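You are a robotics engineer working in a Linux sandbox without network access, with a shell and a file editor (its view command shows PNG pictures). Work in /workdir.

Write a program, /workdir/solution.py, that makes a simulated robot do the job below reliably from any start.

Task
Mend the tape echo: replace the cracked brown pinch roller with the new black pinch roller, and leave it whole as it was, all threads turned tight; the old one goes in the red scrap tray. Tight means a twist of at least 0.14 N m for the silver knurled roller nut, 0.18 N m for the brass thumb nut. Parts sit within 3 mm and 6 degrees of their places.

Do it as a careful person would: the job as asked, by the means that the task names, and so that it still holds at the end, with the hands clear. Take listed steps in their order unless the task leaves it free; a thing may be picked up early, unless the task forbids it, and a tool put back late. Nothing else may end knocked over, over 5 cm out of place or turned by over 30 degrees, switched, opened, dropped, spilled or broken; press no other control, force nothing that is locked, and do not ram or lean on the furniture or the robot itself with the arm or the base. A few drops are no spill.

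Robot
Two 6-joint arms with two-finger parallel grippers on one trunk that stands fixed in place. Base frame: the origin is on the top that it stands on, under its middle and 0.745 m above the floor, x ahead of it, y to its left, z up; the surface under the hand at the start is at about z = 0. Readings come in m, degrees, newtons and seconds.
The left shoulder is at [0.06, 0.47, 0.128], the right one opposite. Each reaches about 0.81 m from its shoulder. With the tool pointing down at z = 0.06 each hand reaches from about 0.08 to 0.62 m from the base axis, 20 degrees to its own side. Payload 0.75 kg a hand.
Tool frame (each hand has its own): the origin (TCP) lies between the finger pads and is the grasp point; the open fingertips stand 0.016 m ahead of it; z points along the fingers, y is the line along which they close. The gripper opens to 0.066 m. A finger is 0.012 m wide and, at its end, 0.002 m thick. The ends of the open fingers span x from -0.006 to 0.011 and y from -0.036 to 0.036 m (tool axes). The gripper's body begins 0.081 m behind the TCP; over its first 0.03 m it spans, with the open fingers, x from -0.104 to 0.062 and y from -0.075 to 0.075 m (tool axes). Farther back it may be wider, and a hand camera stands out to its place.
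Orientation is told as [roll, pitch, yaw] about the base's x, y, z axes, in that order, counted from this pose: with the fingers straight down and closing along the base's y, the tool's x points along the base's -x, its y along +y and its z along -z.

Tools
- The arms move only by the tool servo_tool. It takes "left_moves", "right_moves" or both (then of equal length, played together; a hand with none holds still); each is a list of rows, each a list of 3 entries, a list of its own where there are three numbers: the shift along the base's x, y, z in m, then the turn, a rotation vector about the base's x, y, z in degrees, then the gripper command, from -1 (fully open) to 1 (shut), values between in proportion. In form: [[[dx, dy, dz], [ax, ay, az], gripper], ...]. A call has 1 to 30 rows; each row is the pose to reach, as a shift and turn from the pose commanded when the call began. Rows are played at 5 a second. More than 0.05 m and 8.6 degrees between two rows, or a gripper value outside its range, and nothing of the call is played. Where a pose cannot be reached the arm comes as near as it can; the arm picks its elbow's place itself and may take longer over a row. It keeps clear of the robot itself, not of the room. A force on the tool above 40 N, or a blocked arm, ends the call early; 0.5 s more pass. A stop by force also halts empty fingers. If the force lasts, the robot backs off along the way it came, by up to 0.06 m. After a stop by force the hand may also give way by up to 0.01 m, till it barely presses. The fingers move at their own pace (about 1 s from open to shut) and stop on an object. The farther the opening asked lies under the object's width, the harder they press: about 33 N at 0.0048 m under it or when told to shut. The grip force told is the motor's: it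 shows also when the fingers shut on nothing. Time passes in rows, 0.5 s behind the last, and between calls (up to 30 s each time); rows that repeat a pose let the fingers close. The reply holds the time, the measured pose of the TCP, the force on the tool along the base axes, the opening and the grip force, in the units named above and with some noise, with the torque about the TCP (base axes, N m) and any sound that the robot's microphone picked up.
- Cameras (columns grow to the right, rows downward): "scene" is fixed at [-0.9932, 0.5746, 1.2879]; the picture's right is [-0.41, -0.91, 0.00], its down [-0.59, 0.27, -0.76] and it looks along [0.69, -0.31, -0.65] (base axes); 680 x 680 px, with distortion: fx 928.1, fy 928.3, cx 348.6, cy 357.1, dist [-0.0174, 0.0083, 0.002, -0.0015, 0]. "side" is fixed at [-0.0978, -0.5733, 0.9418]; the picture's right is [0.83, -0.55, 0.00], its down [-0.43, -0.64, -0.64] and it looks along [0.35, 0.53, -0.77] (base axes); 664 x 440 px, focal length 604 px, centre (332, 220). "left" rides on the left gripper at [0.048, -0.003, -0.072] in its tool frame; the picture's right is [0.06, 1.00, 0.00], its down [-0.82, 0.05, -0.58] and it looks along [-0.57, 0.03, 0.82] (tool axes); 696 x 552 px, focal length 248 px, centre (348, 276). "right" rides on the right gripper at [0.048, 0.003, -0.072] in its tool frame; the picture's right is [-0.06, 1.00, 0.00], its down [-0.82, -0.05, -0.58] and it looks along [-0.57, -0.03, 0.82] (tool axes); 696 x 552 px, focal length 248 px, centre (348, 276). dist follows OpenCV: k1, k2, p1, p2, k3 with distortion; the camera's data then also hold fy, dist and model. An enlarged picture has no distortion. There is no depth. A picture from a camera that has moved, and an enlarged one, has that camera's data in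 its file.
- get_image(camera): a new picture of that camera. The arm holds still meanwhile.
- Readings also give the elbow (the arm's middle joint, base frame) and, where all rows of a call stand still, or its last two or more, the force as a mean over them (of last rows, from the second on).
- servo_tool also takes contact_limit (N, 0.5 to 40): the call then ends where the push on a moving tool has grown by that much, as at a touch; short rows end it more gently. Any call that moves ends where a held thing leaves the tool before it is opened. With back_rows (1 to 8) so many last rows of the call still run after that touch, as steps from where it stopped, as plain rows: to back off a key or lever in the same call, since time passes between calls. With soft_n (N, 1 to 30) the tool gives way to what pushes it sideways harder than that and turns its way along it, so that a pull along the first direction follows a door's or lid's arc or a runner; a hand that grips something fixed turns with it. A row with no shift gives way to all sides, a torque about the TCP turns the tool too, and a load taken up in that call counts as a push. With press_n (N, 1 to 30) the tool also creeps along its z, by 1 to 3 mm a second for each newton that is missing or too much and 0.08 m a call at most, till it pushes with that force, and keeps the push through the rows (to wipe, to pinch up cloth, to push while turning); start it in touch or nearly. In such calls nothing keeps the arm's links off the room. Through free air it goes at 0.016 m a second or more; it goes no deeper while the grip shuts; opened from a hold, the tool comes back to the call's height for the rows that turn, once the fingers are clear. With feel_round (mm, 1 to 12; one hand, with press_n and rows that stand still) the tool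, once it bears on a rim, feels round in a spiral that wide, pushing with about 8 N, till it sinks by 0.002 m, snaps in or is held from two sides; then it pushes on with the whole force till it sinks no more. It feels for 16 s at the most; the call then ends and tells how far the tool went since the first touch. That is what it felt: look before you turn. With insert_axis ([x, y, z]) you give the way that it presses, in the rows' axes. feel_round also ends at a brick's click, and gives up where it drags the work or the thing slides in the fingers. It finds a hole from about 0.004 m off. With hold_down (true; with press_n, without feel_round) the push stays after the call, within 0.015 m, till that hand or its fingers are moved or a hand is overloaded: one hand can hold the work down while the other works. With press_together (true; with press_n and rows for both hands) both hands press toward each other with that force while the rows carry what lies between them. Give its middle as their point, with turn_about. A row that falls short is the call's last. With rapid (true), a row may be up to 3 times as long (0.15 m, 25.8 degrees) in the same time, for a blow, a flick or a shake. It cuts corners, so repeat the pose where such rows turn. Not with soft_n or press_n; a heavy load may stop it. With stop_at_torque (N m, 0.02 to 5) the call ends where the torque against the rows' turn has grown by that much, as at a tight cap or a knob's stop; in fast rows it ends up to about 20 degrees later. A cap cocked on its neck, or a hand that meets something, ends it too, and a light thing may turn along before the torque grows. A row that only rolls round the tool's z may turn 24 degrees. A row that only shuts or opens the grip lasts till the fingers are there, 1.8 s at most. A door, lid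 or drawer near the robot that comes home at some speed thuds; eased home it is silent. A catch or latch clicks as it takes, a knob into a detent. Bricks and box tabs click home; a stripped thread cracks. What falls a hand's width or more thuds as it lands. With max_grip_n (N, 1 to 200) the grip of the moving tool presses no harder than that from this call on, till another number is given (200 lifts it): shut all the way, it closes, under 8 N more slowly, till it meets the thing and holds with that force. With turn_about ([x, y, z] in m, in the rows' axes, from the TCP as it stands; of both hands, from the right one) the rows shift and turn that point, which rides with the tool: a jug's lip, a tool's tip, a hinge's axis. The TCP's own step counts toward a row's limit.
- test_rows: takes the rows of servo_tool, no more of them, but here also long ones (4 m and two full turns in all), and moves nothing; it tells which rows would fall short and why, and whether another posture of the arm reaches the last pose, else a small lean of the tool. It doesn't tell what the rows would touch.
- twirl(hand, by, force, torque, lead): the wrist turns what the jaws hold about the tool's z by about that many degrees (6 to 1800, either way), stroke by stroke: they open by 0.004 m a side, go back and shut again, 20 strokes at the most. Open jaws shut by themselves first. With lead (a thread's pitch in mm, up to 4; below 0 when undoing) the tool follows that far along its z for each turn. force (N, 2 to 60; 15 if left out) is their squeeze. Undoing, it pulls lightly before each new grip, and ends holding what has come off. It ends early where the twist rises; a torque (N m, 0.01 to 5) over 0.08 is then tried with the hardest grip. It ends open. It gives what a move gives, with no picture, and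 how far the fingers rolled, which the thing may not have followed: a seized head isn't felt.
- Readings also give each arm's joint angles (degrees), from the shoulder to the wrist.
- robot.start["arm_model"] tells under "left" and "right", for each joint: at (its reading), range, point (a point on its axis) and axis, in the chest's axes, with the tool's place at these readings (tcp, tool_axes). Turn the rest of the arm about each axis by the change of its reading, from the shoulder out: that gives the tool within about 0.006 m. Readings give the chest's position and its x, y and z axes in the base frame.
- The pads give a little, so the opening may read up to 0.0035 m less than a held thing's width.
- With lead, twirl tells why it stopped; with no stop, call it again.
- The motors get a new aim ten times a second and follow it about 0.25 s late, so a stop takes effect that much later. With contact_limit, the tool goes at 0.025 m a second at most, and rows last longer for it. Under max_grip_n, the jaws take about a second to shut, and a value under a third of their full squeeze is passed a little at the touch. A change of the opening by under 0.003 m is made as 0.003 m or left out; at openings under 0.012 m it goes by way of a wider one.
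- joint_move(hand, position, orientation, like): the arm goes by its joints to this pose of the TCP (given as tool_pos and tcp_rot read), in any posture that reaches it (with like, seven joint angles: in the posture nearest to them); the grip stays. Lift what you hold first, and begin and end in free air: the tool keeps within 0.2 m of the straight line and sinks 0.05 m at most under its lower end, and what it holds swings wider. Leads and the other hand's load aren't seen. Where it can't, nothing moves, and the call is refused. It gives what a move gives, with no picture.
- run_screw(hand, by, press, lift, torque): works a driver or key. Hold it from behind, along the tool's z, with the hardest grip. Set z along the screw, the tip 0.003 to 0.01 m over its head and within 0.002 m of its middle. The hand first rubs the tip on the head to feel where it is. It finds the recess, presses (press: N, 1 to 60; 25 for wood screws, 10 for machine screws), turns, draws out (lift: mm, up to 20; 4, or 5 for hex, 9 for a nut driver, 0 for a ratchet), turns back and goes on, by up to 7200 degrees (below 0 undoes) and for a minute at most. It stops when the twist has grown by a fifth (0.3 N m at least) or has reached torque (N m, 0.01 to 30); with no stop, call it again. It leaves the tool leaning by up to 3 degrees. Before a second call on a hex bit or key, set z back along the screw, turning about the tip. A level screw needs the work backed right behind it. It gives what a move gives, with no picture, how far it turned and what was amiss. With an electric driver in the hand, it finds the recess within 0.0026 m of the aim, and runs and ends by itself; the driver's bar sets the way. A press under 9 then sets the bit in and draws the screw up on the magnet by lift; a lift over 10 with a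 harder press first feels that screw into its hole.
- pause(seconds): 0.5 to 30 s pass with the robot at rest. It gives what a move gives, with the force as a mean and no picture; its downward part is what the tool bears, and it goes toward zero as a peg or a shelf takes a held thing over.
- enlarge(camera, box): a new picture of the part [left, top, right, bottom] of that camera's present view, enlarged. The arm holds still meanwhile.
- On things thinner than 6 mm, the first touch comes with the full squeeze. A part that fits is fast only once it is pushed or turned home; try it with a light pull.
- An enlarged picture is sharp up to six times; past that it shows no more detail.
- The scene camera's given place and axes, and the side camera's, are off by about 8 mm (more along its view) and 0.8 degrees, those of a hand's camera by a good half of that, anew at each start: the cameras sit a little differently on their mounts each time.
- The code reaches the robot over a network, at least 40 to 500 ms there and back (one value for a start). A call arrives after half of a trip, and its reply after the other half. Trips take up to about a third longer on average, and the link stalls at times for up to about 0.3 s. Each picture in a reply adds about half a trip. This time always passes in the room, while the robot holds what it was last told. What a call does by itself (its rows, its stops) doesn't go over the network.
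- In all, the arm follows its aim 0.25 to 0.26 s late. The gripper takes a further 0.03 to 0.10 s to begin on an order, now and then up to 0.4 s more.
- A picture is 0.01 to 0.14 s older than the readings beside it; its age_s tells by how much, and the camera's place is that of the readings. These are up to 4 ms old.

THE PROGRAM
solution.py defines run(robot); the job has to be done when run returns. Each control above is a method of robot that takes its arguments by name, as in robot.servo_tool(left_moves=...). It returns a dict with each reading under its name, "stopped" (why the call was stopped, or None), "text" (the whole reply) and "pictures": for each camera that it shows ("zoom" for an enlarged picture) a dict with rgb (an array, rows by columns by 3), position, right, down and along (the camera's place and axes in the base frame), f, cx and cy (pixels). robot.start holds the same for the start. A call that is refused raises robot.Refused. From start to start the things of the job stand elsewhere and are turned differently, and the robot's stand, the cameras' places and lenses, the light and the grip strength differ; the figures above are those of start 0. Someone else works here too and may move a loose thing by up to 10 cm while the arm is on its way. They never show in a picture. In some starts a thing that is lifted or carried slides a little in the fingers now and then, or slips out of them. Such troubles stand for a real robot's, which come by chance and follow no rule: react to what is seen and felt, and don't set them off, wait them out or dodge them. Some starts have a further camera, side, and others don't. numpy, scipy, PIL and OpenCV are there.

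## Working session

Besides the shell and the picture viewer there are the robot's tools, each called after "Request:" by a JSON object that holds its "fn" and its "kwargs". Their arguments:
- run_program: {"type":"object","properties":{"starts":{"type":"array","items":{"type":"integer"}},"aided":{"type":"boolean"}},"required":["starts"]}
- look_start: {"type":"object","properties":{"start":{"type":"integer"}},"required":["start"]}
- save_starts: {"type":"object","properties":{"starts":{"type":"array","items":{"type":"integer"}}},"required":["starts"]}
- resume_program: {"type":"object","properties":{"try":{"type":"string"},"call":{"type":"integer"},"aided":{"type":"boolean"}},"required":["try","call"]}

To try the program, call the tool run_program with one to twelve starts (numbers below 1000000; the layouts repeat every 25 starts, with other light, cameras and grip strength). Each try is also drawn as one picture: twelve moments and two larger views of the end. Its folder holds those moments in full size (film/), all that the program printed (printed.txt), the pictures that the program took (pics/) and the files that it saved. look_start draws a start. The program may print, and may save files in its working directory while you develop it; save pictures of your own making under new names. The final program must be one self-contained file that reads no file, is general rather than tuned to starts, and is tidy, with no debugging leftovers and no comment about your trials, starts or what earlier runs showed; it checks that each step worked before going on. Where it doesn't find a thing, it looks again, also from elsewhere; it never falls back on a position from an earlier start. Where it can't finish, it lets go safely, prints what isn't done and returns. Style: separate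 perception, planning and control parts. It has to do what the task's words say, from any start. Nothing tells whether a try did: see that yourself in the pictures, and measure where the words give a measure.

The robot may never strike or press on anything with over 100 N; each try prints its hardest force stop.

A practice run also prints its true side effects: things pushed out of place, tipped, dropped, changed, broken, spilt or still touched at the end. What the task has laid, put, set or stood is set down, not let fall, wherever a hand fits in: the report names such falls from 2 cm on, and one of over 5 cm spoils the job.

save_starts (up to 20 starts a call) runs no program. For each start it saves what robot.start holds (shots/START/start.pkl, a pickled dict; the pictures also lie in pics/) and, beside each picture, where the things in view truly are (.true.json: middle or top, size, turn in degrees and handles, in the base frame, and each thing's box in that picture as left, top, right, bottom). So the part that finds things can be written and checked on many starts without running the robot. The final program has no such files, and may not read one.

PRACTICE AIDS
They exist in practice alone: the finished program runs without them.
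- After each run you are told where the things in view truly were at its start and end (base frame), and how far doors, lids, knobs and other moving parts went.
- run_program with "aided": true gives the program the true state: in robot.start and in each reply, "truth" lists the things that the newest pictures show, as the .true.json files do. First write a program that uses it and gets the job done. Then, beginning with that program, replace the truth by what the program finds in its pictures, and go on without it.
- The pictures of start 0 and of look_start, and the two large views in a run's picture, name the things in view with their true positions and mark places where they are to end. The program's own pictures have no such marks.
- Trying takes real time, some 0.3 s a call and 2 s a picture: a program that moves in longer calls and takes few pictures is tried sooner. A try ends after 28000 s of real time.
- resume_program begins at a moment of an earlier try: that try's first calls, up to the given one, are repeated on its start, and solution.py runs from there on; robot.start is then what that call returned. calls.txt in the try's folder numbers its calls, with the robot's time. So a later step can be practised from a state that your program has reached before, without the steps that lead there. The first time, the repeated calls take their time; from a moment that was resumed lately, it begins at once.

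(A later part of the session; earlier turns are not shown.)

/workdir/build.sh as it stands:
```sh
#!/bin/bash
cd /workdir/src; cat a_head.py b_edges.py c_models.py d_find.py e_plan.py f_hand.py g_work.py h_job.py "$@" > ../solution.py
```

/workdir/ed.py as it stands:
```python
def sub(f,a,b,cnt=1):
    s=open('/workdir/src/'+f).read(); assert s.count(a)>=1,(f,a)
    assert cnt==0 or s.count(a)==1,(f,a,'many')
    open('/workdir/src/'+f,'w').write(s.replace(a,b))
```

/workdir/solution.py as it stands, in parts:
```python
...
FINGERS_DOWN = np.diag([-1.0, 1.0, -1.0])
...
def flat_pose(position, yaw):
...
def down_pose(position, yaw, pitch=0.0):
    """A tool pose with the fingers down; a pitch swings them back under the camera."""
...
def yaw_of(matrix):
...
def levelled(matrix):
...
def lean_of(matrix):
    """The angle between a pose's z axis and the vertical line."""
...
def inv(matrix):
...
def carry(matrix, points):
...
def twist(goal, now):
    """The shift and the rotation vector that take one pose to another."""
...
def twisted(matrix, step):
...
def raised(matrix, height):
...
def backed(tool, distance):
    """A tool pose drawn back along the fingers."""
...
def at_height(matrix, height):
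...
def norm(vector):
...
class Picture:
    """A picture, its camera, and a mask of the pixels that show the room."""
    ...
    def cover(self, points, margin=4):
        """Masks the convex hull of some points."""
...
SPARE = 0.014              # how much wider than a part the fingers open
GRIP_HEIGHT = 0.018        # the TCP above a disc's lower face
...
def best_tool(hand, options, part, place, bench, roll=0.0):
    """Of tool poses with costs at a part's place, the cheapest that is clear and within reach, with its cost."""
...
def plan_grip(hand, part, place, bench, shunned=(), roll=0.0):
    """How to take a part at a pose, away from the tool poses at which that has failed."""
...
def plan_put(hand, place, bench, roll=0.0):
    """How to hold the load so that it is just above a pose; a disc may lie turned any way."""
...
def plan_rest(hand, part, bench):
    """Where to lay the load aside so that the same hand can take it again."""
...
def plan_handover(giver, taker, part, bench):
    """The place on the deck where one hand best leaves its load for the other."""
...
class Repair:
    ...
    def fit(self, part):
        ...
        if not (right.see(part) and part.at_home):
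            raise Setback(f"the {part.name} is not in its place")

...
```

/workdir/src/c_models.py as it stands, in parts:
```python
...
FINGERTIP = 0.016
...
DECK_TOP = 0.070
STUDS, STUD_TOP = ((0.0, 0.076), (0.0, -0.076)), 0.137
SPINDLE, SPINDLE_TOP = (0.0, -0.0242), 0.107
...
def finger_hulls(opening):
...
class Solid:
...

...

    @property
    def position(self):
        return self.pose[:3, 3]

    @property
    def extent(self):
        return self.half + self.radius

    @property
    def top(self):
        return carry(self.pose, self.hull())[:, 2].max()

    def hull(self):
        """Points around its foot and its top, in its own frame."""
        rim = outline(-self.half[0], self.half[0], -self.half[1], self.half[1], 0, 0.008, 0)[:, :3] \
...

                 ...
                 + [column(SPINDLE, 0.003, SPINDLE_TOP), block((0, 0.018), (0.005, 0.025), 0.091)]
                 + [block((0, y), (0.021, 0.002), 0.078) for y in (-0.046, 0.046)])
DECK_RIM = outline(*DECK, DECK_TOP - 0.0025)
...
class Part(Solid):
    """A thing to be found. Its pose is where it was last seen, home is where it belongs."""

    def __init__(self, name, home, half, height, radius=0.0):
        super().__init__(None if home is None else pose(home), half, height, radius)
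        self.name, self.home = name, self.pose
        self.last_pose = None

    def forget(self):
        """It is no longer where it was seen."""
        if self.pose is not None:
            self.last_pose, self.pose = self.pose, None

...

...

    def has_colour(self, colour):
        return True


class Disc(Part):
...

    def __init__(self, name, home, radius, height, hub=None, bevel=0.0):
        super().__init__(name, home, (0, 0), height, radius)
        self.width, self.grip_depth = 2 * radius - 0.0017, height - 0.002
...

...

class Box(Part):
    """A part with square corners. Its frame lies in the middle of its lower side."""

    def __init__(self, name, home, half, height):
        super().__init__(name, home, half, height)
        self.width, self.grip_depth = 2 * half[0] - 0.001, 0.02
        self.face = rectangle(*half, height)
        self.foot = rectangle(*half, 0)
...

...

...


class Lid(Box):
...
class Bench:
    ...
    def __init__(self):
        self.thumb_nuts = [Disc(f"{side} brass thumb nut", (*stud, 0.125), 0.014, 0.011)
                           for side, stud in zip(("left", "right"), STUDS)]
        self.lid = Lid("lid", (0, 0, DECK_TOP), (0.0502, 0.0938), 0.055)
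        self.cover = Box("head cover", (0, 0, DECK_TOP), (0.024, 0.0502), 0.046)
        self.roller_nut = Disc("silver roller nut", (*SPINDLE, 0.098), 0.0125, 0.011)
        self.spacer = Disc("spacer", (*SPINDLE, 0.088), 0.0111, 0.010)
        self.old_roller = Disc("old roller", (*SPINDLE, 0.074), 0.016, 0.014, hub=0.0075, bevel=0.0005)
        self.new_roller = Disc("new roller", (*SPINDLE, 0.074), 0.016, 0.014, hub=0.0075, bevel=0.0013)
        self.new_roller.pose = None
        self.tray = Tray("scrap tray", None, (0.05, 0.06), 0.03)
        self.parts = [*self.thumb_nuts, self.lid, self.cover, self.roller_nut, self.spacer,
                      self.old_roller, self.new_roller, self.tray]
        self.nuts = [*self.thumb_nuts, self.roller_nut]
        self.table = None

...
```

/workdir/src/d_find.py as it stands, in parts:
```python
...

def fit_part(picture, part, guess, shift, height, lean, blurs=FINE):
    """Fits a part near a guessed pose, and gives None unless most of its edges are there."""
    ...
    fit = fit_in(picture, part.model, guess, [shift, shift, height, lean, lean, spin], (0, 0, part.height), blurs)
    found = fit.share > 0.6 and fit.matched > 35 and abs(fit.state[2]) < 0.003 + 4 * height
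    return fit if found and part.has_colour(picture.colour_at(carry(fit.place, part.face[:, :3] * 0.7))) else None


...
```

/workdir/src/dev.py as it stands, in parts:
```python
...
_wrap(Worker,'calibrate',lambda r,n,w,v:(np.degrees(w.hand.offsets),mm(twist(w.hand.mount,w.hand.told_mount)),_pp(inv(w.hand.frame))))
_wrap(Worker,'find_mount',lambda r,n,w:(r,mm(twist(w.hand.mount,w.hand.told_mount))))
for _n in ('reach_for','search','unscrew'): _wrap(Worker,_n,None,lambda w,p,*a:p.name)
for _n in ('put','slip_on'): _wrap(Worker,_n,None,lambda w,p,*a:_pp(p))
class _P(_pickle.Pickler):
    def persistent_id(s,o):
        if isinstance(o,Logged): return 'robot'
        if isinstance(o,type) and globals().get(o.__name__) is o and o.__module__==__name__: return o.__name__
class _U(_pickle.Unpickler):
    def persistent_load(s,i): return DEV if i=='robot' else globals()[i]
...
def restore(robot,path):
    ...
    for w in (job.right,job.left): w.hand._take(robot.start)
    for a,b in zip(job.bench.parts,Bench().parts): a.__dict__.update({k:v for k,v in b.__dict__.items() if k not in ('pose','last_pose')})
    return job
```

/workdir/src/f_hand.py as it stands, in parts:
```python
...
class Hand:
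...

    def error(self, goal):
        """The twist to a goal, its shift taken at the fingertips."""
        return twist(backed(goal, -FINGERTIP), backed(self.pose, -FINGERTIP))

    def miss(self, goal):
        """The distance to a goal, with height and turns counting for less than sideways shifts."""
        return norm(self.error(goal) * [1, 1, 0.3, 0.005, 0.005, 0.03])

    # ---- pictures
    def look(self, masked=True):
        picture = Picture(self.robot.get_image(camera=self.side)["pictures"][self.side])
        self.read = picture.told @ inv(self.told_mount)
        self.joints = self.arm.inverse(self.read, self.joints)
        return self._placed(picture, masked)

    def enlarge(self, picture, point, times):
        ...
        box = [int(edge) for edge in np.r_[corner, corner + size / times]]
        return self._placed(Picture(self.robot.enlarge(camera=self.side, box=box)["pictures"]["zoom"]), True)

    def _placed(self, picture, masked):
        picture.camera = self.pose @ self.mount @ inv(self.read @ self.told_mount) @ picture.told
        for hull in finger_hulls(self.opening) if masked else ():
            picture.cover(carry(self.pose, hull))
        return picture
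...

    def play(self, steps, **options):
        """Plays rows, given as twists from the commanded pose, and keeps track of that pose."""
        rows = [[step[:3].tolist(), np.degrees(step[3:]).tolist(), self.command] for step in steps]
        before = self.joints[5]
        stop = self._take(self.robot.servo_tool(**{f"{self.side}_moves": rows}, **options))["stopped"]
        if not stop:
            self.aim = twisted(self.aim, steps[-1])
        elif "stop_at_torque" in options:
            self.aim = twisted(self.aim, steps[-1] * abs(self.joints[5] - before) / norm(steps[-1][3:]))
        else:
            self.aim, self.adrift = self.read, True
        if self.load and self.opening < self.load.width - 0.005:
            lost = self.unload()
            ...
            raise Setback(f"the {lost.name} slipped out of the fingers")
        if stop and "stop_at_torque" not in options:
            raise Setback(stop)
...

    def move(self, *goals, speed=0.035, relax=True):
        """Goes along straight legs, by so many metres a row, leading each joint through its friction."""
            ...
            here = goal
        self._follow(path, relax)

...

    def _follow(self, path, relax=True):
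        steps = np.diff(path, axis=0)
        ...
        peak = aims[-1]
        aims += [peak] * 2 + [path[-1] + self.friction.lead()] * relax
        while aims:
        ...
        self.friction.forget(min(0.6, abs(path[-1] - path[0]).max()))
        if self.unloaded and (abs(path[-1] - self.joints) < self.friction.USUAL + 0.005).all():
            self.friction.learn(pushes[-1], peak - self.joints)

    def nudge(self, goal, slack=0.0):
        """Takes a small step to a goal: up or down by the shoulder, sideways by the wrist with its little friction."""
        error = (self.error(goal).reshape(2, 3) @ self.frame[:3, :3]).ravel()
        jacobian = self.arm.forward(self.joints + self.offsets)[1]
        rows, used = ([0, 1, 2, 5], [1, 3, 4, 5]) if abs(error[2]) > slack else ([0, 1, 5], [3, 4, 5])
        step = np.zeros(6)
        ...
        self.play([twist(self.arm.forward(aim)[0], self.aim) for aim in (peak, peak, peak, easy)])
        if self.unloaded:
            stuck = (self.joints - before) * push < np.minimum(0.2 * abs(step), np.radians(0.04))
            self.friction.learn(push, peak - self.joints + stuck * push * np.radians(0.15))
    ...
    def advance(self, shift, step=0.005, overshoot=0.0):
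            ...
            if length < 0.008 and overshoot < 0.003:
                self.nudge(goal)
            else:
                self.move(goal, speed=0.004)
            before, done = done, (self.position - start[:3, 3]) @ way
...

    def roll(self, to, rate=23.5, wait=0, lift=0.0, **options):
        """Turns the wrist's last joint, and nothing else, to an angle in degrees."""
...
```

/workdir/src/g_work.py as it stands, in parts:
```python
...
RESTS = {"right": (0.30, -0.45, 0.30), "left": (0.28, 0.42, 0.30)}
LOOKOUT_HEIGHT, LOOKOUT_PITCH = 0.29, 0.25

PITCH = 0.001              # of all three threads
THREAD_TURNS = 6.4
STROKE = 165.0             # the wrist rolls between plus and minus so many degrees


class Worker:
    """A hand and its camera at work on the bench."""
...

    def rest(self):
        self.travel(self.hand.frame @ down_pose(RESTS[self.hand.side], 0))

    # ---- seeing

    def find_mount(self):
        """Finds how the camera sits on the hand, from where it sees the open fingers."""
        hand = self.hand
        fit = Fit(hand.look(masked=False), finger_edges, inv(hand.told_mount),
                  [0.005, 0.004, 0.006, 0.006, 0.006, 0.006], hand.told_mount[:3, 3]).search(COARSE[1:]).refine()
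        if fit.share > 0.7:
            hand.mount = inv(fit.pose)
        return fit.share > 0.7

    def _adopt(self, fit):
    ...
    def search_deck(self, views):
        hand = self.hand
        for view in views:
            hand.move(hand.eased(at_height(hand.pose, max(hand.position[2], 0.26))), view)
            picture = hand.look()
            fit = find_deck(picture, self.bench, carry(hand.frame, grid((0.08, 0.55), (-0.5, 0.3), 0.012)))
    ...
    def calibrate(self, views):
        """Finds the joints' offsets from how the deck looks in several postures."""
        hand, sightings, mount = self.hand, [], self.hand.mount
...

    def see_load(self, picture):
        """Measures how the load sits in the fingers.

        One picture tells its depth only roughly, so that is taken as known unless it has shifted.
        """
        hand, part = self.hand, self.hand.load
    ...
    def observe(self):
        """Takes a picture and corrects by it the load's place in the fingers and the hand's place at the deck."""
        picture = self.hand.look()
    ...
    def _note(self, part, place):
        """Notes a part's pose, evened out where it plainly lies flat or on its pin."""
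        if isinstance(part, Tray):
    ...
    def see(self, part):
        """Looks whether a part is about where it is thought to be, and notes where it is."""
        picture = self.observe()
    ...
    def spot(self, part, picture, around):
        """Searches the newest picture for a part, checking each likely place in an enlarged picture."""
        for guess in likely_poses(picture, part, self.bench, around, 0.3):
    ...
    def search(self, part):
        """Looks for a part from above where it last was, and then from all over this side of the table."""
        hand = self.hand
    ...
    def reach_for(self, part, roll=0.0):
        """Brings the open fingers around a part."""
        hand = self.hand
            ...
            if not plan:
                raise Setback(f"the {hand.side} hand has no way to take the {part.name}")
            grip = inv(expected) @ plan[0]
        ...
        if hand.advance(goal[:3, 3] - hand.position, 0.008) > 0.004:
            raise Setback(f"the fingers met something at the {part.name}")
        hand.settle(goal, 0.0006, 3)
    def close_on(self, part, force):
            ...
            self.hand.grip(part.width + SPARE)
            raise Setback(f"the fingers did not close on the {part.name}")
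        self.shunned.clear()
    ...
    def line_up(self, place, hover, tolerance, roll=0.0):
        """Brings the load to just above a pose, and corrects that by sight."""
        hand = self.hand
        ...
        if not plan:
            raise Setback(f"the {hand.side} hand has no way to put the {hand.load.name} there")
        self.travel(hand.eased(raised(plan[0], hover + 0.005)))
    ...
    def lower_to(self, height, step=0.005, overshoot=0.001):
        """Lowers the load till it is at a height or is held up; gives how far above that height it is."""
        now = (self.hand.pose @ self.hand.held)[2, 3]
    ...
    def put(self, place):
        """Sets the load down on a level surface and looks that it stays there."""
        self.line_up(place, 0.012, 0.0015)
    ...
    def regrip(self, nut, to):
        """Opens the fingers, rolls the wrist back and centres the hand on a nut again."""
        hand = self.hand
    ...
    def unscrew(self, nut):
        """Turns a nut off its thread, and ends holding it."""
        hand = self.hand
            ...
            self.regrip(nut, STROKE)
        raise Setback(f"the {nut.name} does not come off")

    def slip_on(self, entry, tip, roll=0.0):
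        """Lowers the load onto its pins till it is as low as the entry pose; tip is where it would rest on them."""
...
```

View /workdir/start0/pics/000_side.png

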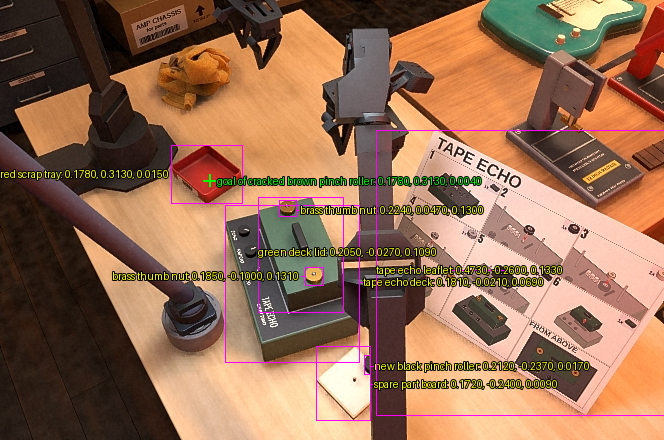

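```bash
cd /workdir && mkdir -p old/src_019 && cp src/*.py old/src_019/ && cat > e1.py <<'EOF'
from ed import sub
f='f_hand.py'
sub(f,'''    def error(self, goal):
        """The twist to a goal, its shift taken at the fingertips."""
        return twist(backed(goal, -FINGERTIP), backed(self.pose, -FINGERTIP))

    def miss(self, goal):
        """The distance to a goal, with height and turns counting for less than sideways shifts."""
        return norm(self.error(goal) * [1, 1, 0.3, 0.005, 0.005, 0.03])
''','''    @property
    def focus(self):
        """The point in the tool's frame that has to be right: the fingertips, or the mouth of the load."""
        return carry(self.held, self.load.mouth) if self.load else np.array([0, 0, FINGERTIP])

    def error(self, goal):
        """The twist to a goal, its shift taken at the focus."""
        return twist(goal @ pose(self.focus), self.pose @ pose(self.focus))

    def miss(self, goal):
        """The distance to a goal, with height and turns counting for less than sideways shifts."""
        lever = self.load.half.max() if self.load else 0.03
        return norm(self.error(goal) * [1, 1, 0.3, 0.005, 0.005, lever])
''')
sub(f,'''        self.read = picture.told @ inv(self.told_mount)
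        self.joints = self.arm.inverse(self.read, self.joints)
        return self._placed(picture, masked)
''','''        picture.camera = self.pose @ self.mount
        return self._masked(picture) if masked else picture
''')
sub(f,'''        return self._placed(Picture(self.robot.enlarge(camera=self.side, box=box)["pictures"]["zoom"]), True)

    def _placed(self, picture, masked):
        picture.camera = self.pose @ self.mount @ inv(self.read @ self.told_mount) @ picture.told
        for hull in finger_hulls(self.opening) if masked else ():
''','''        close = Picture(self.robot.enlarge(camera=self.side, box=box)["pictures"]["zoom"])
        close.camera = picture.camera @ inv(picture.told) @ close.told
        return self._masked(close)

    def _masked(self, picture):
        for hull in finger_hulls(self.opening):
''')
sub(f,'''    def play(self, steps, **options):
        """Plays rows, given as twists from the commanded pose, and keeps track of that pose."""''','''    def play(self, steps, may_stop=False, **options):
        """Plays rows, given as twists from the commanded pose, and keeps track of that pose."""''')
sub(f,'''        before = self.joints[5]
        stop = self._take''','''        stop = self._take''')
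sub(f,'''        if not stop:
            self.aim = twisted(self.aim, steps[-1])
        elif "stop_at_torque" in options:
            self.aim = twisted(self.aim, steps[-1] * abs(self.joints[5] - before) / norm(steps[-1][3:]))
        else:
            self.aim, self.adrift = self.read, True
''','''        if stop or "press_n" in options:
            self.aim, self.adrift = self.read, True
        else:
            self.aim = twisted(self.aim, steps[-1])
''')
sub(f,'''        if stop and "stop_at_torque" not in options:''','''        if stop and not may_stop:''')
sub(f,'''speed=0.035, relax=True):''','''speed=0.035, learn=True):''')
sub(f,'''        self._follow(path, relax)''','''        self._follow(path, learn)''')
sub(f,'''    def _follow(self, path, relax=True):''','''    def _follow(self, path, learn):''')
sub(f,'''        aims += [peak] * 2 + [path[-1] + self.friction.lead()] * relax''','''        aims += [peak, peak, path[-1] + self.friction.lead()]''')
sub(f,'''        if self.unloaded and (abs(path''','''        if learn and self.unloaded and (abs(path''')
sub(f,'''    def nudge(self, goal, slack=0.0):''','''    def nudge(self, goal, slack=0.0, learn=True):''')
sub(f,'''        jacobian = self.arm.forward(self.joints + self.offsets)[1]
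        rows, used''','''        tool, jacobian = self.arm.forward(self.joints + self.offsets)
        jacobian[:3] += np.cross(jacobian[3:].T, tool[:3, :3] @ self.focus).T
        rows, used''')
sub(f,'''        if self.unloaded:
            stuck''','''        if learn and self.unloaded:
            stuck''')
sub(f,'''                self.nudge(goal)
            else:
                self.move(goal, speed=0.004)''','''                self.nudge(goal, learn=False)
            else:
                self.move(goal, speed=0.004, learn=False)''')
sub(f,'''    def roll(self, to, rate=23.5, wait=0, lift=0.0, **options):''','''    def press(self, force):
        """Pushes along the fingers for a moment."""
        self.play([np.zeros(6)] * 15, may_stop=True, press_n=force)

    def roll(self, to, rate=23.5, wait=0, lift=0.0, **options):''')
sub(f,'''    @property
    def modelled(self):''','''    @property
    def torque(self):
        """The twist that the hand exerts in the sense that turns a nut on."""
        return -self._reading("moment") @ self.read[:3, 2] if False else -np.dot(self._reading("moment"), self.read[:3, 2])

    @property
    def modelled(self):''')
sub(f,'''-self._reading("moment") @ self.read[:3, 2] if False else ''','')

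f='c_models.py'
sub(f,'''    """A thing to be found. Its pose is where it was last seen, home is where it belongs."""

    def __init__(self, name, home, half, height, radius=0.0):
        super().__init__(None if home is None else pose(home), half, height, radius)
        self.name, self.home = name, self.pose
        self.last_pose = None
''','''    """A thing to be found. Its pose is where it was last seen, home is where it belongs.

    Its mouth is the point at which its pins enter it, and pin_top is how high those stand.
    """

    def __init__(self, name, home, pin_top, half, height, radius=0.0):
        super().__init__(None if home is None else pose(home), half, height, radius)
        self.name, self.home, self.pin_top = name, self.pose, pin_top
        self.mouth = np.zeros(3)
        self.last_pose = None
''')
sub(f,'''    @property
    def at_home(self):
        if self.home is None or self.pose is None:
            return False
        miss = self.position - self.home[:3, 3]
        return norm(miss[:2]) < 0.003 and abs(miss[2]) < 0.003 and lean_of(self.pose) < np.radians(6)
''','''    @property
    def on_pins(self):
        return self.home is not None and self.pose is not None and norm((self.pose - self.home)[:2, 3]) < 0.003

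    @property
    def at_home(self):
        return self.on_pins and abs(self.pose - self.home)[2, 3] < 0.003 and lean_of(self.pose) < np.radians(3)
''')
sub(f,'''    def __init__(self, name, home, radius, height, hub=None, bevel=0.0):
        super().__init__(name, home, (0, 0), height, radius)''','''    def __init__(self, name, home, pin_top, radius, height, hub=None, bevel=0.0):
        super().__init__(name, home, pin_top, (0, 0), height, radius)''')
sub(f,'''class Box(Part):''','''class Nut(Disc):
    """A disc with a thread. tight is the twist that it needs."""

    PITCH, TURNS = 0.001, 6.4

    def __init__(self, name, home, pin_top, radius, tight):
        super().__init__(name, home, pin_top, radius, 0.011)
        self.tight = tight

    def undone_by(self, turns):
        """Its pose on the thread so many turns from its seat."""
        return raised(self.home, self.PITCH * np.clip(turns, 0, self.TURNS))


class Box(Part):''')
sub(f,'''    def __init__(self, name, home, half, height):
        super().__init__(name, home, half, height)
        self.width, self.grip_depth = 2 * half[0]''','''    def __init__(self, name, home, pin_top, half, height):
        super().__init__(name, home, pin_top, half, height)
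        self.width, self.grip_depth = 2 * half[0]''')
sub(f,'''    def __init__(self, name, home, half, height):
        super().__init__(name, home, half, height)
        self.width, self.grip_depth = 2 * self.HANDLE[1], 0.02
''','''    def __init__(self, name, home, pin_top, half, height):
        super().__init__(name, home, pin_top, half, height)
        self.width, self.grip_depth = 2 * self.HANDLE[1], 0.02
        self.mouth = np.array([0, 0, height - 0.005])
''')
sub(f,'''    def has_colour(self, colour):
        red, green, blue = colour''','''    def holds(self, part):
        return self.gaps(part.position)[0] <= 0 and part.position[2] < self.height

    def has_colour(self, colour):
        red, green, blue = colour''')
sub(f,'''        self.thumb_nuts = [Disc(f"{side} brass thumb nut", (*stud, 0.125), 0.014, 0.011)
                           for side, stud in zip(("left", "right"), STUDS)]
        self.lid = Lid("lid", (0, 0, DECK_TOP), (0.0502, 0.0938), 0.055)
        self.cover = Box("head cover", (0, 0, DECK_TOP), (0.024, 0.0502), 0.046)
        self.roller_nut = Disc("silver roller nut", (*SPINDLE, 0.098), 0.0125, 0.011)
        self.spacer = Disc("spacer", (*SPINDLE, 0.088), 0.0111, 0.010)
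        self.old_roller = Disc("old roller", (*SPINDLE, 0.074), 0.016, 0.014, hub=0.0075, bevel=0.0005)
        self.new_roller = Disc("new roller", (*SPINDLE, 0.074), 0.016, 0.014, hub=0.0075, bevel=0.0013)
        self.new_roller.pose = None
        self.tray = Tray("scrap tray", None, (0.05, 0.06), 0.03)
''','''        self.thumb_nuts = [Nut(f"{side} brass thumb nut", (*stud, 0.125), STUD_TOP, 0.014, tight=0.18)
                           for side, stud in zip(("left", "right"), STUDS)]
        self.lid = Lid("lid", (0, 0, DECK_TOP), STUD_TOP, (0.0502, 0.0938), 0.055)
        self.cover = Box("head cover", (0, 0, DECK_TOP), CLIP_TOP, (0.024, 0.0502), 0.046)
        self.roller_nut = Nut("silver roller nut", (*SPINDLE, 0.098), SPINDLE_TOP, 0.0125, tight=0.14)
        self.spacer = Disc("spacer", (*SPINDLE, 0.088), SPINDLE_TOP, 0.0111, 0.010)
        self.old_roller = Disc("old roller", (*SPINDLE, 0.074), SPINDLE_TOP, 0.016, 0.014, hub=0.0075, bevel=0.0005)
        self.new_roller = Disc("new roller", (*SPINDLE, 0.074), SPINDLE_TOP, 0.016, 0.014, hub=0.0075, bevel=0.0013)
        self.new_roller.pose = None
        self.tray = Tray("scrap tray", None, None, (0.05, 0.06), 0.03)
''')
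sub(f,'''        self.nuts = [*self.thumb_nuts, self.roller_nut]
''','')
sub(f,'''KNOBS = ''','''CLIPS, CLIP_TOP = ((0.0, 0.046), (0.0, -0.046)), 0.078
KNOBS = ''')
sub(f,'''[block((0, y), (0.021, 0.002), 0.078) for y in (-0.046, 0.046)]''','''[block(clip, (0.021, 0.002), CLIP_TOP) for clip in CLIPS]''')

f='d_find.py'
sub(f,'''    found = fit.share > 0.6 and fit.matched > 35''','''    found = fit.share > share and fit.matched > 30''')
sub(f,'''lean, blurs=FINE):''','''lean, blurs=FINE, share=0.6):''')
EOF
python e1.py && cat > /tmp/g_tail.py <<'EOF'
    def see_load(self, picture):
        """Measures how the load sits in the fingers.

        One picture tells its depth only roughly, so that is taken as known unless it has shifted.
        """
        hand, part = self.hand, self.hand.load
        guess = hand.pose @ hand.held
        fit = fit_part(picture, part, guess, 0.002, 0.0001, 0.03, share=0.5)
        if not fit or abs((fit.place - guess)[:3, 3] @ hand.pose[:3, 0]) > 0.0012:
            fit = (fit_part(picture, part, guess, 0.002, 0.002, 0.05)
                   or fit_part(picture, part, guess, 0.006, 0.005, 0.25, COARSE[2:]))
        if fit:
            hand.held = inv(hand.pose) @ fit.place
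        if isinstance(part, Disc) and self.holds_square:
            top = carry(hand.held, (0, 0, part.height))
            hand.held = pose(top, FINGERS_DOWN) @ pose((0, 0, -part.height))
        picture.cover(carry(hand.pose @ hand.held, part.hull()))

    @property
    def holds_square(self):
        return lean_of(self.hand.held) < np.radians(5)

    def observe(self):
        """Takes a picture and corrects by it the load's place in the fingers and the hand's place at the deck."""
        picture = self.hand.look()
        if self.hand.load:
            self.see_load(picture)
        self.sure = DECK_BODY.gaps(self.hand.position)[0] < 0.06 and self.see_deck(picture)
        return picture

    def _note(self, part, place):
        """Notes a part's pose, evened out where it plainly lies flat or on its pin."""
        if isinstance(part, Tray):
            standing = at_height(levelled(place), 0)
            self.hand.frame, place = standing @ inv(place) @ self.hand.frame, standing
        elif lean_of(place) < np.radians(7 if isinstance(part, Disc) else 2):
            place = levelled(place @ pose((0, 0, part.height))) @ pose((0, 0, -part.height))
            support = self.bench.support(place[None, :3, 3], part)[0]
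            if norm((place - part.home)[:2, 3]) < 0.003:
                support = part.home[2, 3]
            if support > 0 and abs(place[2, 3] - support) < (0.003 if isinstance(part, Disc) else 0.0012):
                place = at_height(place, support)
        part.pose = place

    def see(self, part):
        """Looks whether a part is about where it is thought to be, and notes where it is."""
        picture = self.observe()
        fit = (fit_part(picture, part, part.pose, 0.003, 0.001 if self.sure else 0.004, 0.05)
               or fit_part(picture, part, part.pose, 0.012, 0.005, 0.2, COARSE[2:]))
        if fit:
            self._note(part, fit.place)
        else:
            part.forget()
        return bool(fit)

    def spot(self, part, picture, around):
        """Searches the newest picture for a part, checking each likely place in an enlarged picture."""
        for guess in likely_poses(picture, part, self.bench, around, 0.3):
            times = min(6, 42 * norm(guess[:3, 3] - picture.camera[:3, 3]) / picture.f / part.extent.max())
            close = self.hand.enlarge(picture, guess[:3, 3], times) if times > 1.3 else picture
            fit = fit_part(close, part, guess, 0.006, 0.006, 0.2, COARSE, share=0.68)
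            if fit:
                self._note(part, fit.place)
                return True
        return False

    def search(self, part):
        """Looks for a part from above where it last was, and then from all over this side of the table."""
        views = [self.lookout(place) for place in LOOKOUTS[self.hand.side]]
        if part.last_pose is not None:
            last = part.last_pose[:3, 3]
            views = self.views_of(last * [1, 1, 0], 0.3) + sorted(views, key=lambda view: norm(view[:3, 3] - last))
        for view in views:
            self.travel(view)
            if self.spot(part, self.observe(), view[:3, 3]):
                return True
        return False

    # ---- taking and leaving

    def can_take(self, part):
        return plan_grip(self.hand, part, part.pose, self.bench) is not None

    def reach_for(self, part, roll=0.0):
        """Brings the open fingers around a part."""
        hand = self.hand
        hand.open_to(part.width + SPARE)
        for _ in range(4):
            expected = part.pose
            plan = plan_grip(hand, part, expected, self.bench, self.shunned, roll)
            if not plan:
                raise Setback(f"the {hand.side} hand has no way to take the {part.name}")
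            grip = inv(expected) @ plan[0]
            self.travel(hand.eased(backed(plan[0], 0.05)))
            self._confirm(part)
            near = norm(twist(part.pose, expected) * np.repeat([1, 0.06], 3)) < 0.012
            if near and best_tool(hand, [(part.pose @ grip, 0)], part, part.pose, self.bench):
                break
        else:
            raise Setback(f"the {part.name} is hard to get at")
        hand.settle(backed(part.pose @ grip, part.grip_depth + 0.006), 0.001)
        self._confirm(part)
        goal = part.pose @ grip
        hand.settle(backed(goal, part.grip_depth + 0.005), 0.0007)
        self.shunned.append(goal)
        if hand.advance(goal[:3, 3] - hand.position, 0.008) > 0.004:
            raise Setback(f"the fingers met something at the {part.name}")
        hand.settle(goal, 0.0006, 3)

    def _confirm(self, part):
        if not self.see(part):
            raise Setback(f"the {part.name} is not where it was")

    def close_on(self, part, force):
        self.hand.grip(0, force)
        if abs(self.hand.opening - part.width) > 0.003:
            raise Setback(f"the fingers did not close on the {part.name}")
        self.shunned.clear()

    def take(self, part):
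        if isinstance(part, Nut) and part.on_pins:
            self.unscrew(part)
        else:
            self.reach_for(part)
            self.close_on(part, 25 if isinstance(part, Disc) else 32)
            self.hand.take_up(part)

    def line_up(self, place, hover, tolerance, roll=0.0):
        """Brings the load to just above a pose, and corrects that by sight."""
        hand = self.hand
        plan = plan_put(hand, place, self.bench, roll)
        if not plan:
            raise Setback(f"the {hand.side} hand has no way to put the {hand.load.name} there")
        self.travel(hand.eased(raised(plan[0], hover + 0.005)))
        for last in (False, False, False, False, True):
            self.observe()
            goal = place @ inv(hand.held)
            if isinstance(hand.load, Disc):
                goal = place @ flat_pose((0, 0, 0), yaw_of(hand.pose) - yaw_of(goal)) @ inv(hand.held)
            goal = raised(goal, hover)
            if last or hand.miss(goal) < 1.5 * tolerance:
                break
            hand.settle(goal, tolerance)

    def lower_to(self, height, step=0.005):
        """Lowers the load till it is at a height or is held up; gives how far above that height it is."""
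        now = (self.hand.pose @ self.hand.held)[2, 3]
        return self.hand.advance((0, 0, height - now), step, 0.001) if now > height else now - height

    def let_go(self):
        """Leaves the load, if there is one, and draws the fingers back."""
        hand = self.hand
        if hand.load:
            hand.unload()
        if hand.command > 0.99:
            hand.grip(hand.opening + SPARE)
        hand.move(hand.eased(backed(hand.pose, 0.05)), speed=0.015)

    def put(self, place):
        """Sets the load down on a level surface and looks that it stays there."""
        part = self.hand.load
        self.line_up(place, 0.012, 0.0015)
        if self.lower_to(place[2, 3] - (0.0005 if self.sure else 0.008), 0.004) > 0.018:
            raise Setback(f"something is in the way of the {part.name}")
        self.let_go()
        self.see(part)

    def slip_on(self, entry, roll=0.0):
        """Lowers the load onto its pins till it is as low as the entry pose."""
        part = self.hand.load
        perched = part.pin_top - part.mouth[2]
        for aside in ((0, 0), (0, 0), (1, 0), (-1, 0), (0, 1), (0, -1)):
            self.line_up(pose(0.0012 * np.r_[aside, 0]) @ entry, perched - entry[2, 3] + 0.0025, 0.0003, roll)
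            if not self.sure:
                raise Setback("the tape echo is not where it was")
            caught = self.lower_to(max(entry[2, 3], perched - 0.005), 0.003) < 0.0015
            if caught and self.lower_to(entry[2, 3], 0.007) < 0.002:
                return
        raise Setback(f"the {part.name} does not go on")

    def install(self, part):
        """Puts the load in its own place, makes it fast and looks that it sits there."""
        if isinstance(part, Nut):
            self.slip_on(part.undone_by(part.TURNS), np.radians(15 - STROKE))
            self.screw_down(part)
        elif part is self.bench.cover:
            self.slip_on(raised(part.home, 0.004))
            self.hand.press(28)
        else:
            self.slip_on(part.home)
        self.let_go()
        if not (self.see(part) and part.at_home):
            raise Setback(f"the {part.name} is not in its place")

    # ---- threads

    def regrip(self, nut, to):
        """Opens the fingers, rolls the wrist back and centres the hand on a nut again."""
        hand = self.hand
        hand.open_to(nut.width + 0.009)
        hand.roll(to, wait=1)
        self.observe()
        hand.settle(down_pose(nut.position + [0, 0, GRIP_HEIGHT], yaw_of(hand.pose)), 0.0007, 3)

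    def stroke(self, to, **options):
        """Rolls the wrist to an angle, following the thread; gives the turns made and whether the twist rose."""
        hand = self.hand
        before = hand.joints[5]
        stop = hand.roll(to, lift=Nut.PITCH * (before - np.radians(to)) / (2 * np.pi), **options)
        return abs(hand.joints[5] - before) / (2 * np.pi), bool(stop)

    def comes_away(self):
        """Pulls lightly at what the fingers grip, and goes back if it is fast."""
        gripping = self.hand.pose
        if self.hand.advance((0, 0, 0.005), 0.004) < 0.002:
            return True
        self.hand.move(gripping, learn=False)
        return False

    def unscrew(self, nut):
        """Turns a nut off its thread, and ends holding it."""
        hand = self.hand
        self.reach_for(nut, np.radians(STROKE - 15))
        turns = (nut.pose - nut.home)[2, 3] / nut.PITCH
        for _ in range(14):
            self.close_on(nut, 30 if turns < 1 else 20)
            turns += self.stroke(-STROKE)[0]
            nut.pose = nut.undone_by(turns)
            held = inv(hand.pose) @ nut.pose
            if turns > nut.TURNS + 0.4 and self.comes_away():
                nut.pose = hand.pose @ held
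                hand.take_up(nut)
                return
            self.regrip(nut, STROKE)
        raise Setback(f"the {nut.name} does not come off")

    def screw_down(self, nut):
        """Runs the held nut down from the start of its thread, and turns it tight."""
        turns = nut.TURNS - self.stroke(STROKE, may_stop=True, stop_at_torque=0.1)[0]
        if self.comes_away():
            raise Setback(f"the {nut.name} does not take the thread")
        self.hand.unload()
        for _ in range(12):
            nut.pose = nut.undone_by(turns)
            self.regrip(nut, -STROKE)
            self.close_on(nut, 20)
            made, stiff = self.stroke(STROKE, rate=23.5 if turns > 2 else 12, may_stop=True, stop_at_torque=0.1)
            turns -= made
            if stiff and turns < 2.4 and self.tighten(nut):
                nut.pose = nut.home
                return
        raise Setback(f"the {nut.name} does not get tight")

    def tighten(self, nut):
        """Turns on in small steps till the wrist has twice running read the twist asked, and its friction on top."""
        hand, wanted, enough = self.hand, nut.tight + TWIST_MARGIN, False
        hand.grip(0, 33)
        for _ in range(24):
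            missing = wanted - hand.torque
            if missing <= 0 and enough:
                return True
            enough = missing <= 0
            step = 0 if enough else np.clip(missing / WRIST_STIFFNESS, 0.4, 2)
            if np.degrees(hand.joints[5]) > STROKE + 3:
                break
            hand.roll(np.degrees(hand.joints[5] + hand.lead[5]) + step)
        return False
EOF
python - <<'EOF'
s=open('/workdir/src/g_work.py').read()
i=s.index('    def see_load(self')
s=s[:i]+open('/tmp/g_tail.py').read()
s=s.replace('''PITCH = 0.001              # of all three threads
THREAD_TURNS = 6.4
STROKE = 165.0             # the wrist rolls between plus and minus so many degrees
''','''STROKE = 165.0             # the wrist rolls between plus and minus so many degrees
WRIST_STIFFNESS = 0.14     # N m for each degree that the wrist's command leads
TWIST_MARGIN = 0.09        # N m for the friction and the noise in the wrist's reading
''')
open('/workdir/src/g_work.py','w').write(s)
EOF
cat > src/h_job.py <<'EOF'

# ======================================================================
# The job
# ======================================================================

ATTEMPTS = 7


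class Repair:
    """The steps of the repair. One hand works at a time, and each step can be begun again after a setback."""

    def __init__(self, robot):
        self.setbacks = (Setback, robot.Refused)
        self.bench = Bench()
        self.right, self.left = Worker(robot, "right", self.bench), Worker(robot, "left", self.bench)
        self.busy = self.right

    def steps(self):
        bench = self.bench
        upper = [*bench.thumb_nuts, bench.lid, bench.cover, bench.roller_nut, bench.spacer]
        return ([("find the tape echo", self.find_deck), ("find the new roller", self.survey_right),
                 ("find the scrap tray", self.survey_left)]
                + [(f"take off the {part.name}", partial(self.set_aside, part)) for part in upper]
                + [("put the old roller in the scrap tray", self.scrap_old_roller)]
                + [(f"fit the {part.name}", partial(self.fit, part)) for part in [bench.new_roller] + upper[::-1]]
                + [("take the hands away", self.right.rest)])

    def attempt(self, step):
        """Does a step, freeing the hand and beginning again after each setback."""
        for again in range(ATTEMPTS):
            try:
                if again:
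                    self.busy.back_off()
                step()
                return True
            except self.setbacks as setback:
                print(f"Setback: {setback}")
        return False

    def give_up(self):
        """Lays down what is held and takes the hand away."""
        if self.busy.hand.load:
            self.attempt(self.busy.lay_aside)
        self.attempt(self.busy.rest)

    # ---- sharing the work between the hands

    def other(self, worker):
        return self.left if worker is self.right else self.right

    def turn_to(self, worker):
        if worker is not self.busy:
            self.busy.rest()
            self.busy = worker
        return worker

    def locate(self, part):
        """Searches for a part whose place is not known, with the busy hand and then with the other."""
        if part.pose is None and not self.busy.search(part):
            if self.busy.hand.load or not self.turn_to(self.other(self.busy)).search(part):
                raise Setback(f"the {part.name} is not in sight")

    def fetch(self, worker, part):
        """Gets a part into a worker's hand, by way of the other hand where that is needed."""
        helper = self.other(worker)
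        if part not in (worker.hand.load, helper.hand.load):
            self.locate(part)
            direct = worker is self.right if part.on_pins else worker.can_take(part) or not helper.can_take(part)
            self.turn_to(worker if direct else helper).take(part)
        if helper.hand.load is part:
            place = plan_handover(helper.hand, worker.hand, part, self.bench)
            if place is None:
                raise Setback(f"there is no place to hand over the {part.name}")
            helper.put(place)
            self.locate(part)
            self.turn_to(worker).take(part)

    # ---- the steps

    def find_deck(self):
        right, left = self.right, self.left
        left.find_mount(left.resting_pose())
        right.find_mount(right.lookout(LOOKOUTS["right"][0]))
        right.search_deck([right.lookout(place) for place in LOOKOUTS["right"]])
        right.calibrate([down_pose(place, right.hand.bearing(np.array(place)) - np.radians(roll))
                         for place, roll in GAUGING_VIEWS])

    def survey_right(self):
        right, bench, pictures = self.turn_to(self.right), self.bench, []
        for place in LOOKOUTS["right"][:3]:
            right.travel(right.lookout(place))
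            pictures.append(right.hand.look())
            if bench.new_roller.pose is None:
                right.spot(bench.new_roller, pictures[-1], right.hand.position)
        bench.table = TableMap(pictures)
        if bench.new_roller.pose is None and not right.search(bench.new_roller):
            raise Setback("the new roller is not in sight")

    def survey_left(self):
        left = self.turn_to(self.left)
        left.hand.frame = self.right.hand.frame
        views = left.views_of((-0.02, 0.02, DECK_TOP), 0.26)
        left.search_deck(views)
        left.calibrate(views[1:])
        self.locate(self.bench.tray)

    def set_aside(self, part):
        self.fetch(self.right, part)
        self.right.lay_aside()
        self.locate(part)

    def scrap_old_roller(self):
        left, roller, tray = self.left, self.bench.old_roller, self.bench.tray
        self.fetch(left, roller)
        if tray.pose is not None:
            left.travel(left.hand.eased(down_pose(tray.position + [0, 0, 0.13], left.hand.bearing(tray.position))))
            left.see(tray)
        self.locate(tray)
        left.put(raised(tray.pose, tray.FLOOR))
        self.locate(roller)
        if not tray.holds(roller):
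            raise Setback("the old roller is not in the tray")

    def fit(self, part):
        right = self.right
        self.fetch(right, part)
        if isinstance(part, Disc):
            right.travel(raised(right.hand.pose, 0.02))
            right.observe()
            if not right.holds_square:
                self.set_aside(part)
                self.fetch(right, part)
        right.install(part)


def run(robot):
    repair = Repair(robot)
    steps = repair.steps()
    for done, (_, step) in enumerate(steps):
        if not repair.attempt(step):
            repair.give_up()
            print("Not done: " + "; ".join(name for name, _ in steps[done:]))
            return
    print("Done: the tape echo has its new pinch roller, and the old one is in the scrap tray.")
EOF
cat > e2.py <<'EOF'
from ed import sub
f='g_work.py'
sub(f,'''LOOKOUT_HEIGHT, LOOKOUT_PITCH = 0.29, 0.25
''','''LOOKOUT_HEIGHT, LOOKOUT_PITCH = 0.29, 0.25

# Places over the deck, and rolls of the wrist, at which the right arm's joints are gauged.
GAUGING_VIEWS = (((-0.01, -0.05, 0.22), 50), ((-0.02, 0.01, 0.20), 150),
                 ((0.0, -0.07, 0.19), -50), ((-0.01, -0.02, 0.19), -150))
''')
sub(f,'''    def rest(self):
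        self.travel(self.hand.frame @ down_pose(RESTS[self.hand.side], 0))
''','''    def resting_pose(self):
        return self.hand.frame @ down_pose(RESTS[self.hand.side], 0)

    def rest(self):
        self.travel(self.resting_pose())

    def back_off(self):
        """Gets clear of whatever the hand was at, keeping hold of a load."""
        if self.hand.load:
            self.hand.move(self.hand.eased(raised(self.hand.pose, 0.02)), speed=0.012)
        else:
            self.let_go()
''')
sub(f,'''    def find_mount(self):
        """Finds how the camera sits on the hand, from where it sees the open fingers."""
        hand = self.hand
''','''    def find_mount(self, view):
        """Finds how the camera sits on the hand, from where it sees the open fingers."""
        hand = self.hand
        hand.anchor()
        hand.move(view)
''')
sub(f,'''        if fit.share > 0.7:
            hand.mount = inv(fit.pose)
        return fit.share > 0.7
''','''        if fit.share < 0.7:
            raise Setback("the fingers are not in sight")
        hand.mount = inv(fit.pose)
''')
sub(f,'''        """Finds the joints' offsets from how the deck looks in several postures."""''','''        """Finds the joints' offsets from how the deck looks from here and from some more views."""''')
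sub(f,'''        for view in views:
            if view is not None:
''','''        for view in [None] + views:
            if view is not None:
''')
sub(f,'''    def slip_on(self, entry''','''    def lay_aside(self):
        place = plan_rest(self.hand, self.hand.load, self.bench)
        if place is None:
            raise Setback(f"there is no room to lay the {self.hand.load.name} aside")
        self.put(place)

    def slip_on(self, entry''')
f='dev.py'
sub(f,'''lambda r,n,w:(r,mm(twist(w.hand.mount,w.hand.told_mount))))''','''lambda r,n,w,v:(mm(twist(w.hand.mount,w.hand.told_mount)),))
_wrap(Hand,'press',lambda r,n,h,*a,**k:(_hs(h),))
_wrap(Worker,'stroke',lambda r,n,w,*a,**k:(r[0],r[1]))
_wrap(Worker,'line_up',lambda r,n,w,*a,**k:(n,'load',_pp(w.hand.pose@w.hand.held)))
_wrap(Worker,'lower_to',lambda r,n,w,h,*a,**k:('%.1f: load'%(h*1e3),_pp(w.hand.pose@w.hand.held)))''')
sub(f,'''('reach_for','search','unscrew')''','''('reach_for','search','unscrew','screw_down','tighten')''')
sub(f,'''    for a,b in zip(job.bench.parts,Bench().parts): a.__dict__.update({k:v for k,v in b.__dict__.items() if k not in ('pose','last_pose')})
''','''    for a,b in zip(job.bench.parts,Bench().parts): a.__class__=b.__class__; a.__dict__.update({k:v for k,v in b.__dict__.items() if k not in ('pose','last_pose')})
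    job.setbacks=(Setback,robot.Refused); job.busy=getattr(job,'busy',job.right)
    if RESUME[0]<'020': job.right.hand.adrift=True
''')
sub(f,'''        if isinstance(o,Logged): return 'robot'
''','''        if isinstance(o,Logged): return 'robot'
        if o is DEV.Refused: return 'Setback'
''')
EOF
python e2.py && cat > src/x1.py <<'EOF'

import builtins as _b
def print(*a,**k):
    if k.get('file'): return _b.print(*a,**k)
    DEV.note('PRINT',*a)
    if DEV.nprint<14: _b.print(DEV.n,*[str(x)[:110] for x in a])
    DEV.nprint+=1
def run(robot):
    first=0
    if RESUME and robot.start['clock']>0: job=restore(robot,'/workdir/runs/%s/ck%d.pkl'%RESUME); first=RESUME[1]+(2 if RESUME[0]<'020' else 0)
    else: job=Repair(Logged(robot))
    DEV.nprint=0
    for k,(name,step) in list(enumerate(job.steps()))[first:LAST]:
        DEV.note('=====',k,name)
        try: ok=job.attempt(step)
        except Exception as e:
            DEV.note(_tb.format_exc()); print('crashed',name,repr(e)[:200]); return
        if not ok:
            print('NOT DONE',name); job.give_up(); return
        checkpoint(job,k+1)
    print('done')
EOF
cat > src/res.py <<'EOF'
RESUME=('019_start6',11)
VERBOSE=True
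LAST=None
ATTEMPTS=2
EOF
./build.sh dev.py res.py x1.py && python -c "
import ast;ast.parse(open('solution.py').read())" && python -m pyflakes solution.py 2>/dev/null | head -20; grep -n "THREAD_TURNS\|bench.nuts\|_placed" solution.py
```

```text
(no output)
```

Request:
{"fn": "resume_program", "kwargs": {"try": "019_start6", "call": 630}}

```text
start 6: the program ran to its end; ended at 1710 s after 313 calls; force stops 0; side effects: none; picture: runs/020_start6/film.png
truly, at the start (base frame, m): tape echo deck middle [0.205, -0.172, 0.069], turned -67.0 degrees; new black pinch roller middle [0.21, -0.451, 0.015], turned 107.0 degrees; green deck lid middle [0.227, -0.163, 0.109], turned -67.0 degrees; brass thumb nut middle [0.197, -0.093, 0.13], turned -67.0 degrees; brass thumb nut middle [0.257, -0.233, 0.131], turned -67.0 degrees; echo scrap top [0.245, 0.169, 0.004], turned -101.0 degrees; yellow tour t-shirt middle [0.356, 0.486, 0.031], its own corners (two of the hem, then the upper outer ends) [[0.368, 0.454, 0.009], [0.375, 0.48, 0.001], [0.443, 0.544, 0.001], [0.257, 0.459, 0.002]], the middle of its top edge [0.34, 0.53, 0.002], 21% lying open; tape echo leaflet middle [0.539, -0.385, 0.133], turned -93.0 degrees; spare part board middle [0.244, -0.403, 0.009], turned -92.0 degrees; red scrap tray middle [0.245, 0.169, 0.015], turned -101.0 degrees
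truly, at the end (base frame, m): tape echo deck middle [0.204, -0.172, 0.069], turned -67.0 degrees; new black pinch roller middle [0.236, -0.184, 0.081], turned 74.0 degrees; white spacer collar middle [0.236, -0.185, 0.093], turned -87.0 degrees; green deck lid middle [0.227, -0.163, 0.109], turned -67.0 degrees; silver knurled roller nut middle [0.236, -0.185, 0.104], turned -40.0 degrees; black head cover middle [0.226, -0.163, 0.093], turned -67.0 degrees; brass thumb nut middle [0.196, -0.093, 0.131], turned -34.0 degrees; brass thumb nut middle [0.256, -0.233, 0.131], turned -16.0 degrees; cracked brown pinch roller middle [0.247, 0.171, 0.011], turned -99.0 degrees; echo scrap top [0.245, 0.168, 0.004], turned -101.0 degrees; yellow tour t-shirt middle [0.356, 0.486, 0.031], its own corners (two of the hem, then the upper outer ends) [[0.368, 0.454, 0.009], [0.375, 0.48, 0.001], [0.443, 0.544, 0.001], [0.257, 0.459, 0.002]], the middle of its top edge [0.34, 0.53, 0.002], 21% lying open; spare part board middle [0.244, -0.402, 0.009], turned -92.0 degrees; tape echo leaflet middle [0.539, -0.385, 0.133], turned -93.0 degrees; red scrap tray middle [0.245, 0.168, 0.015], turned -101.0 degrees
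943 done
```

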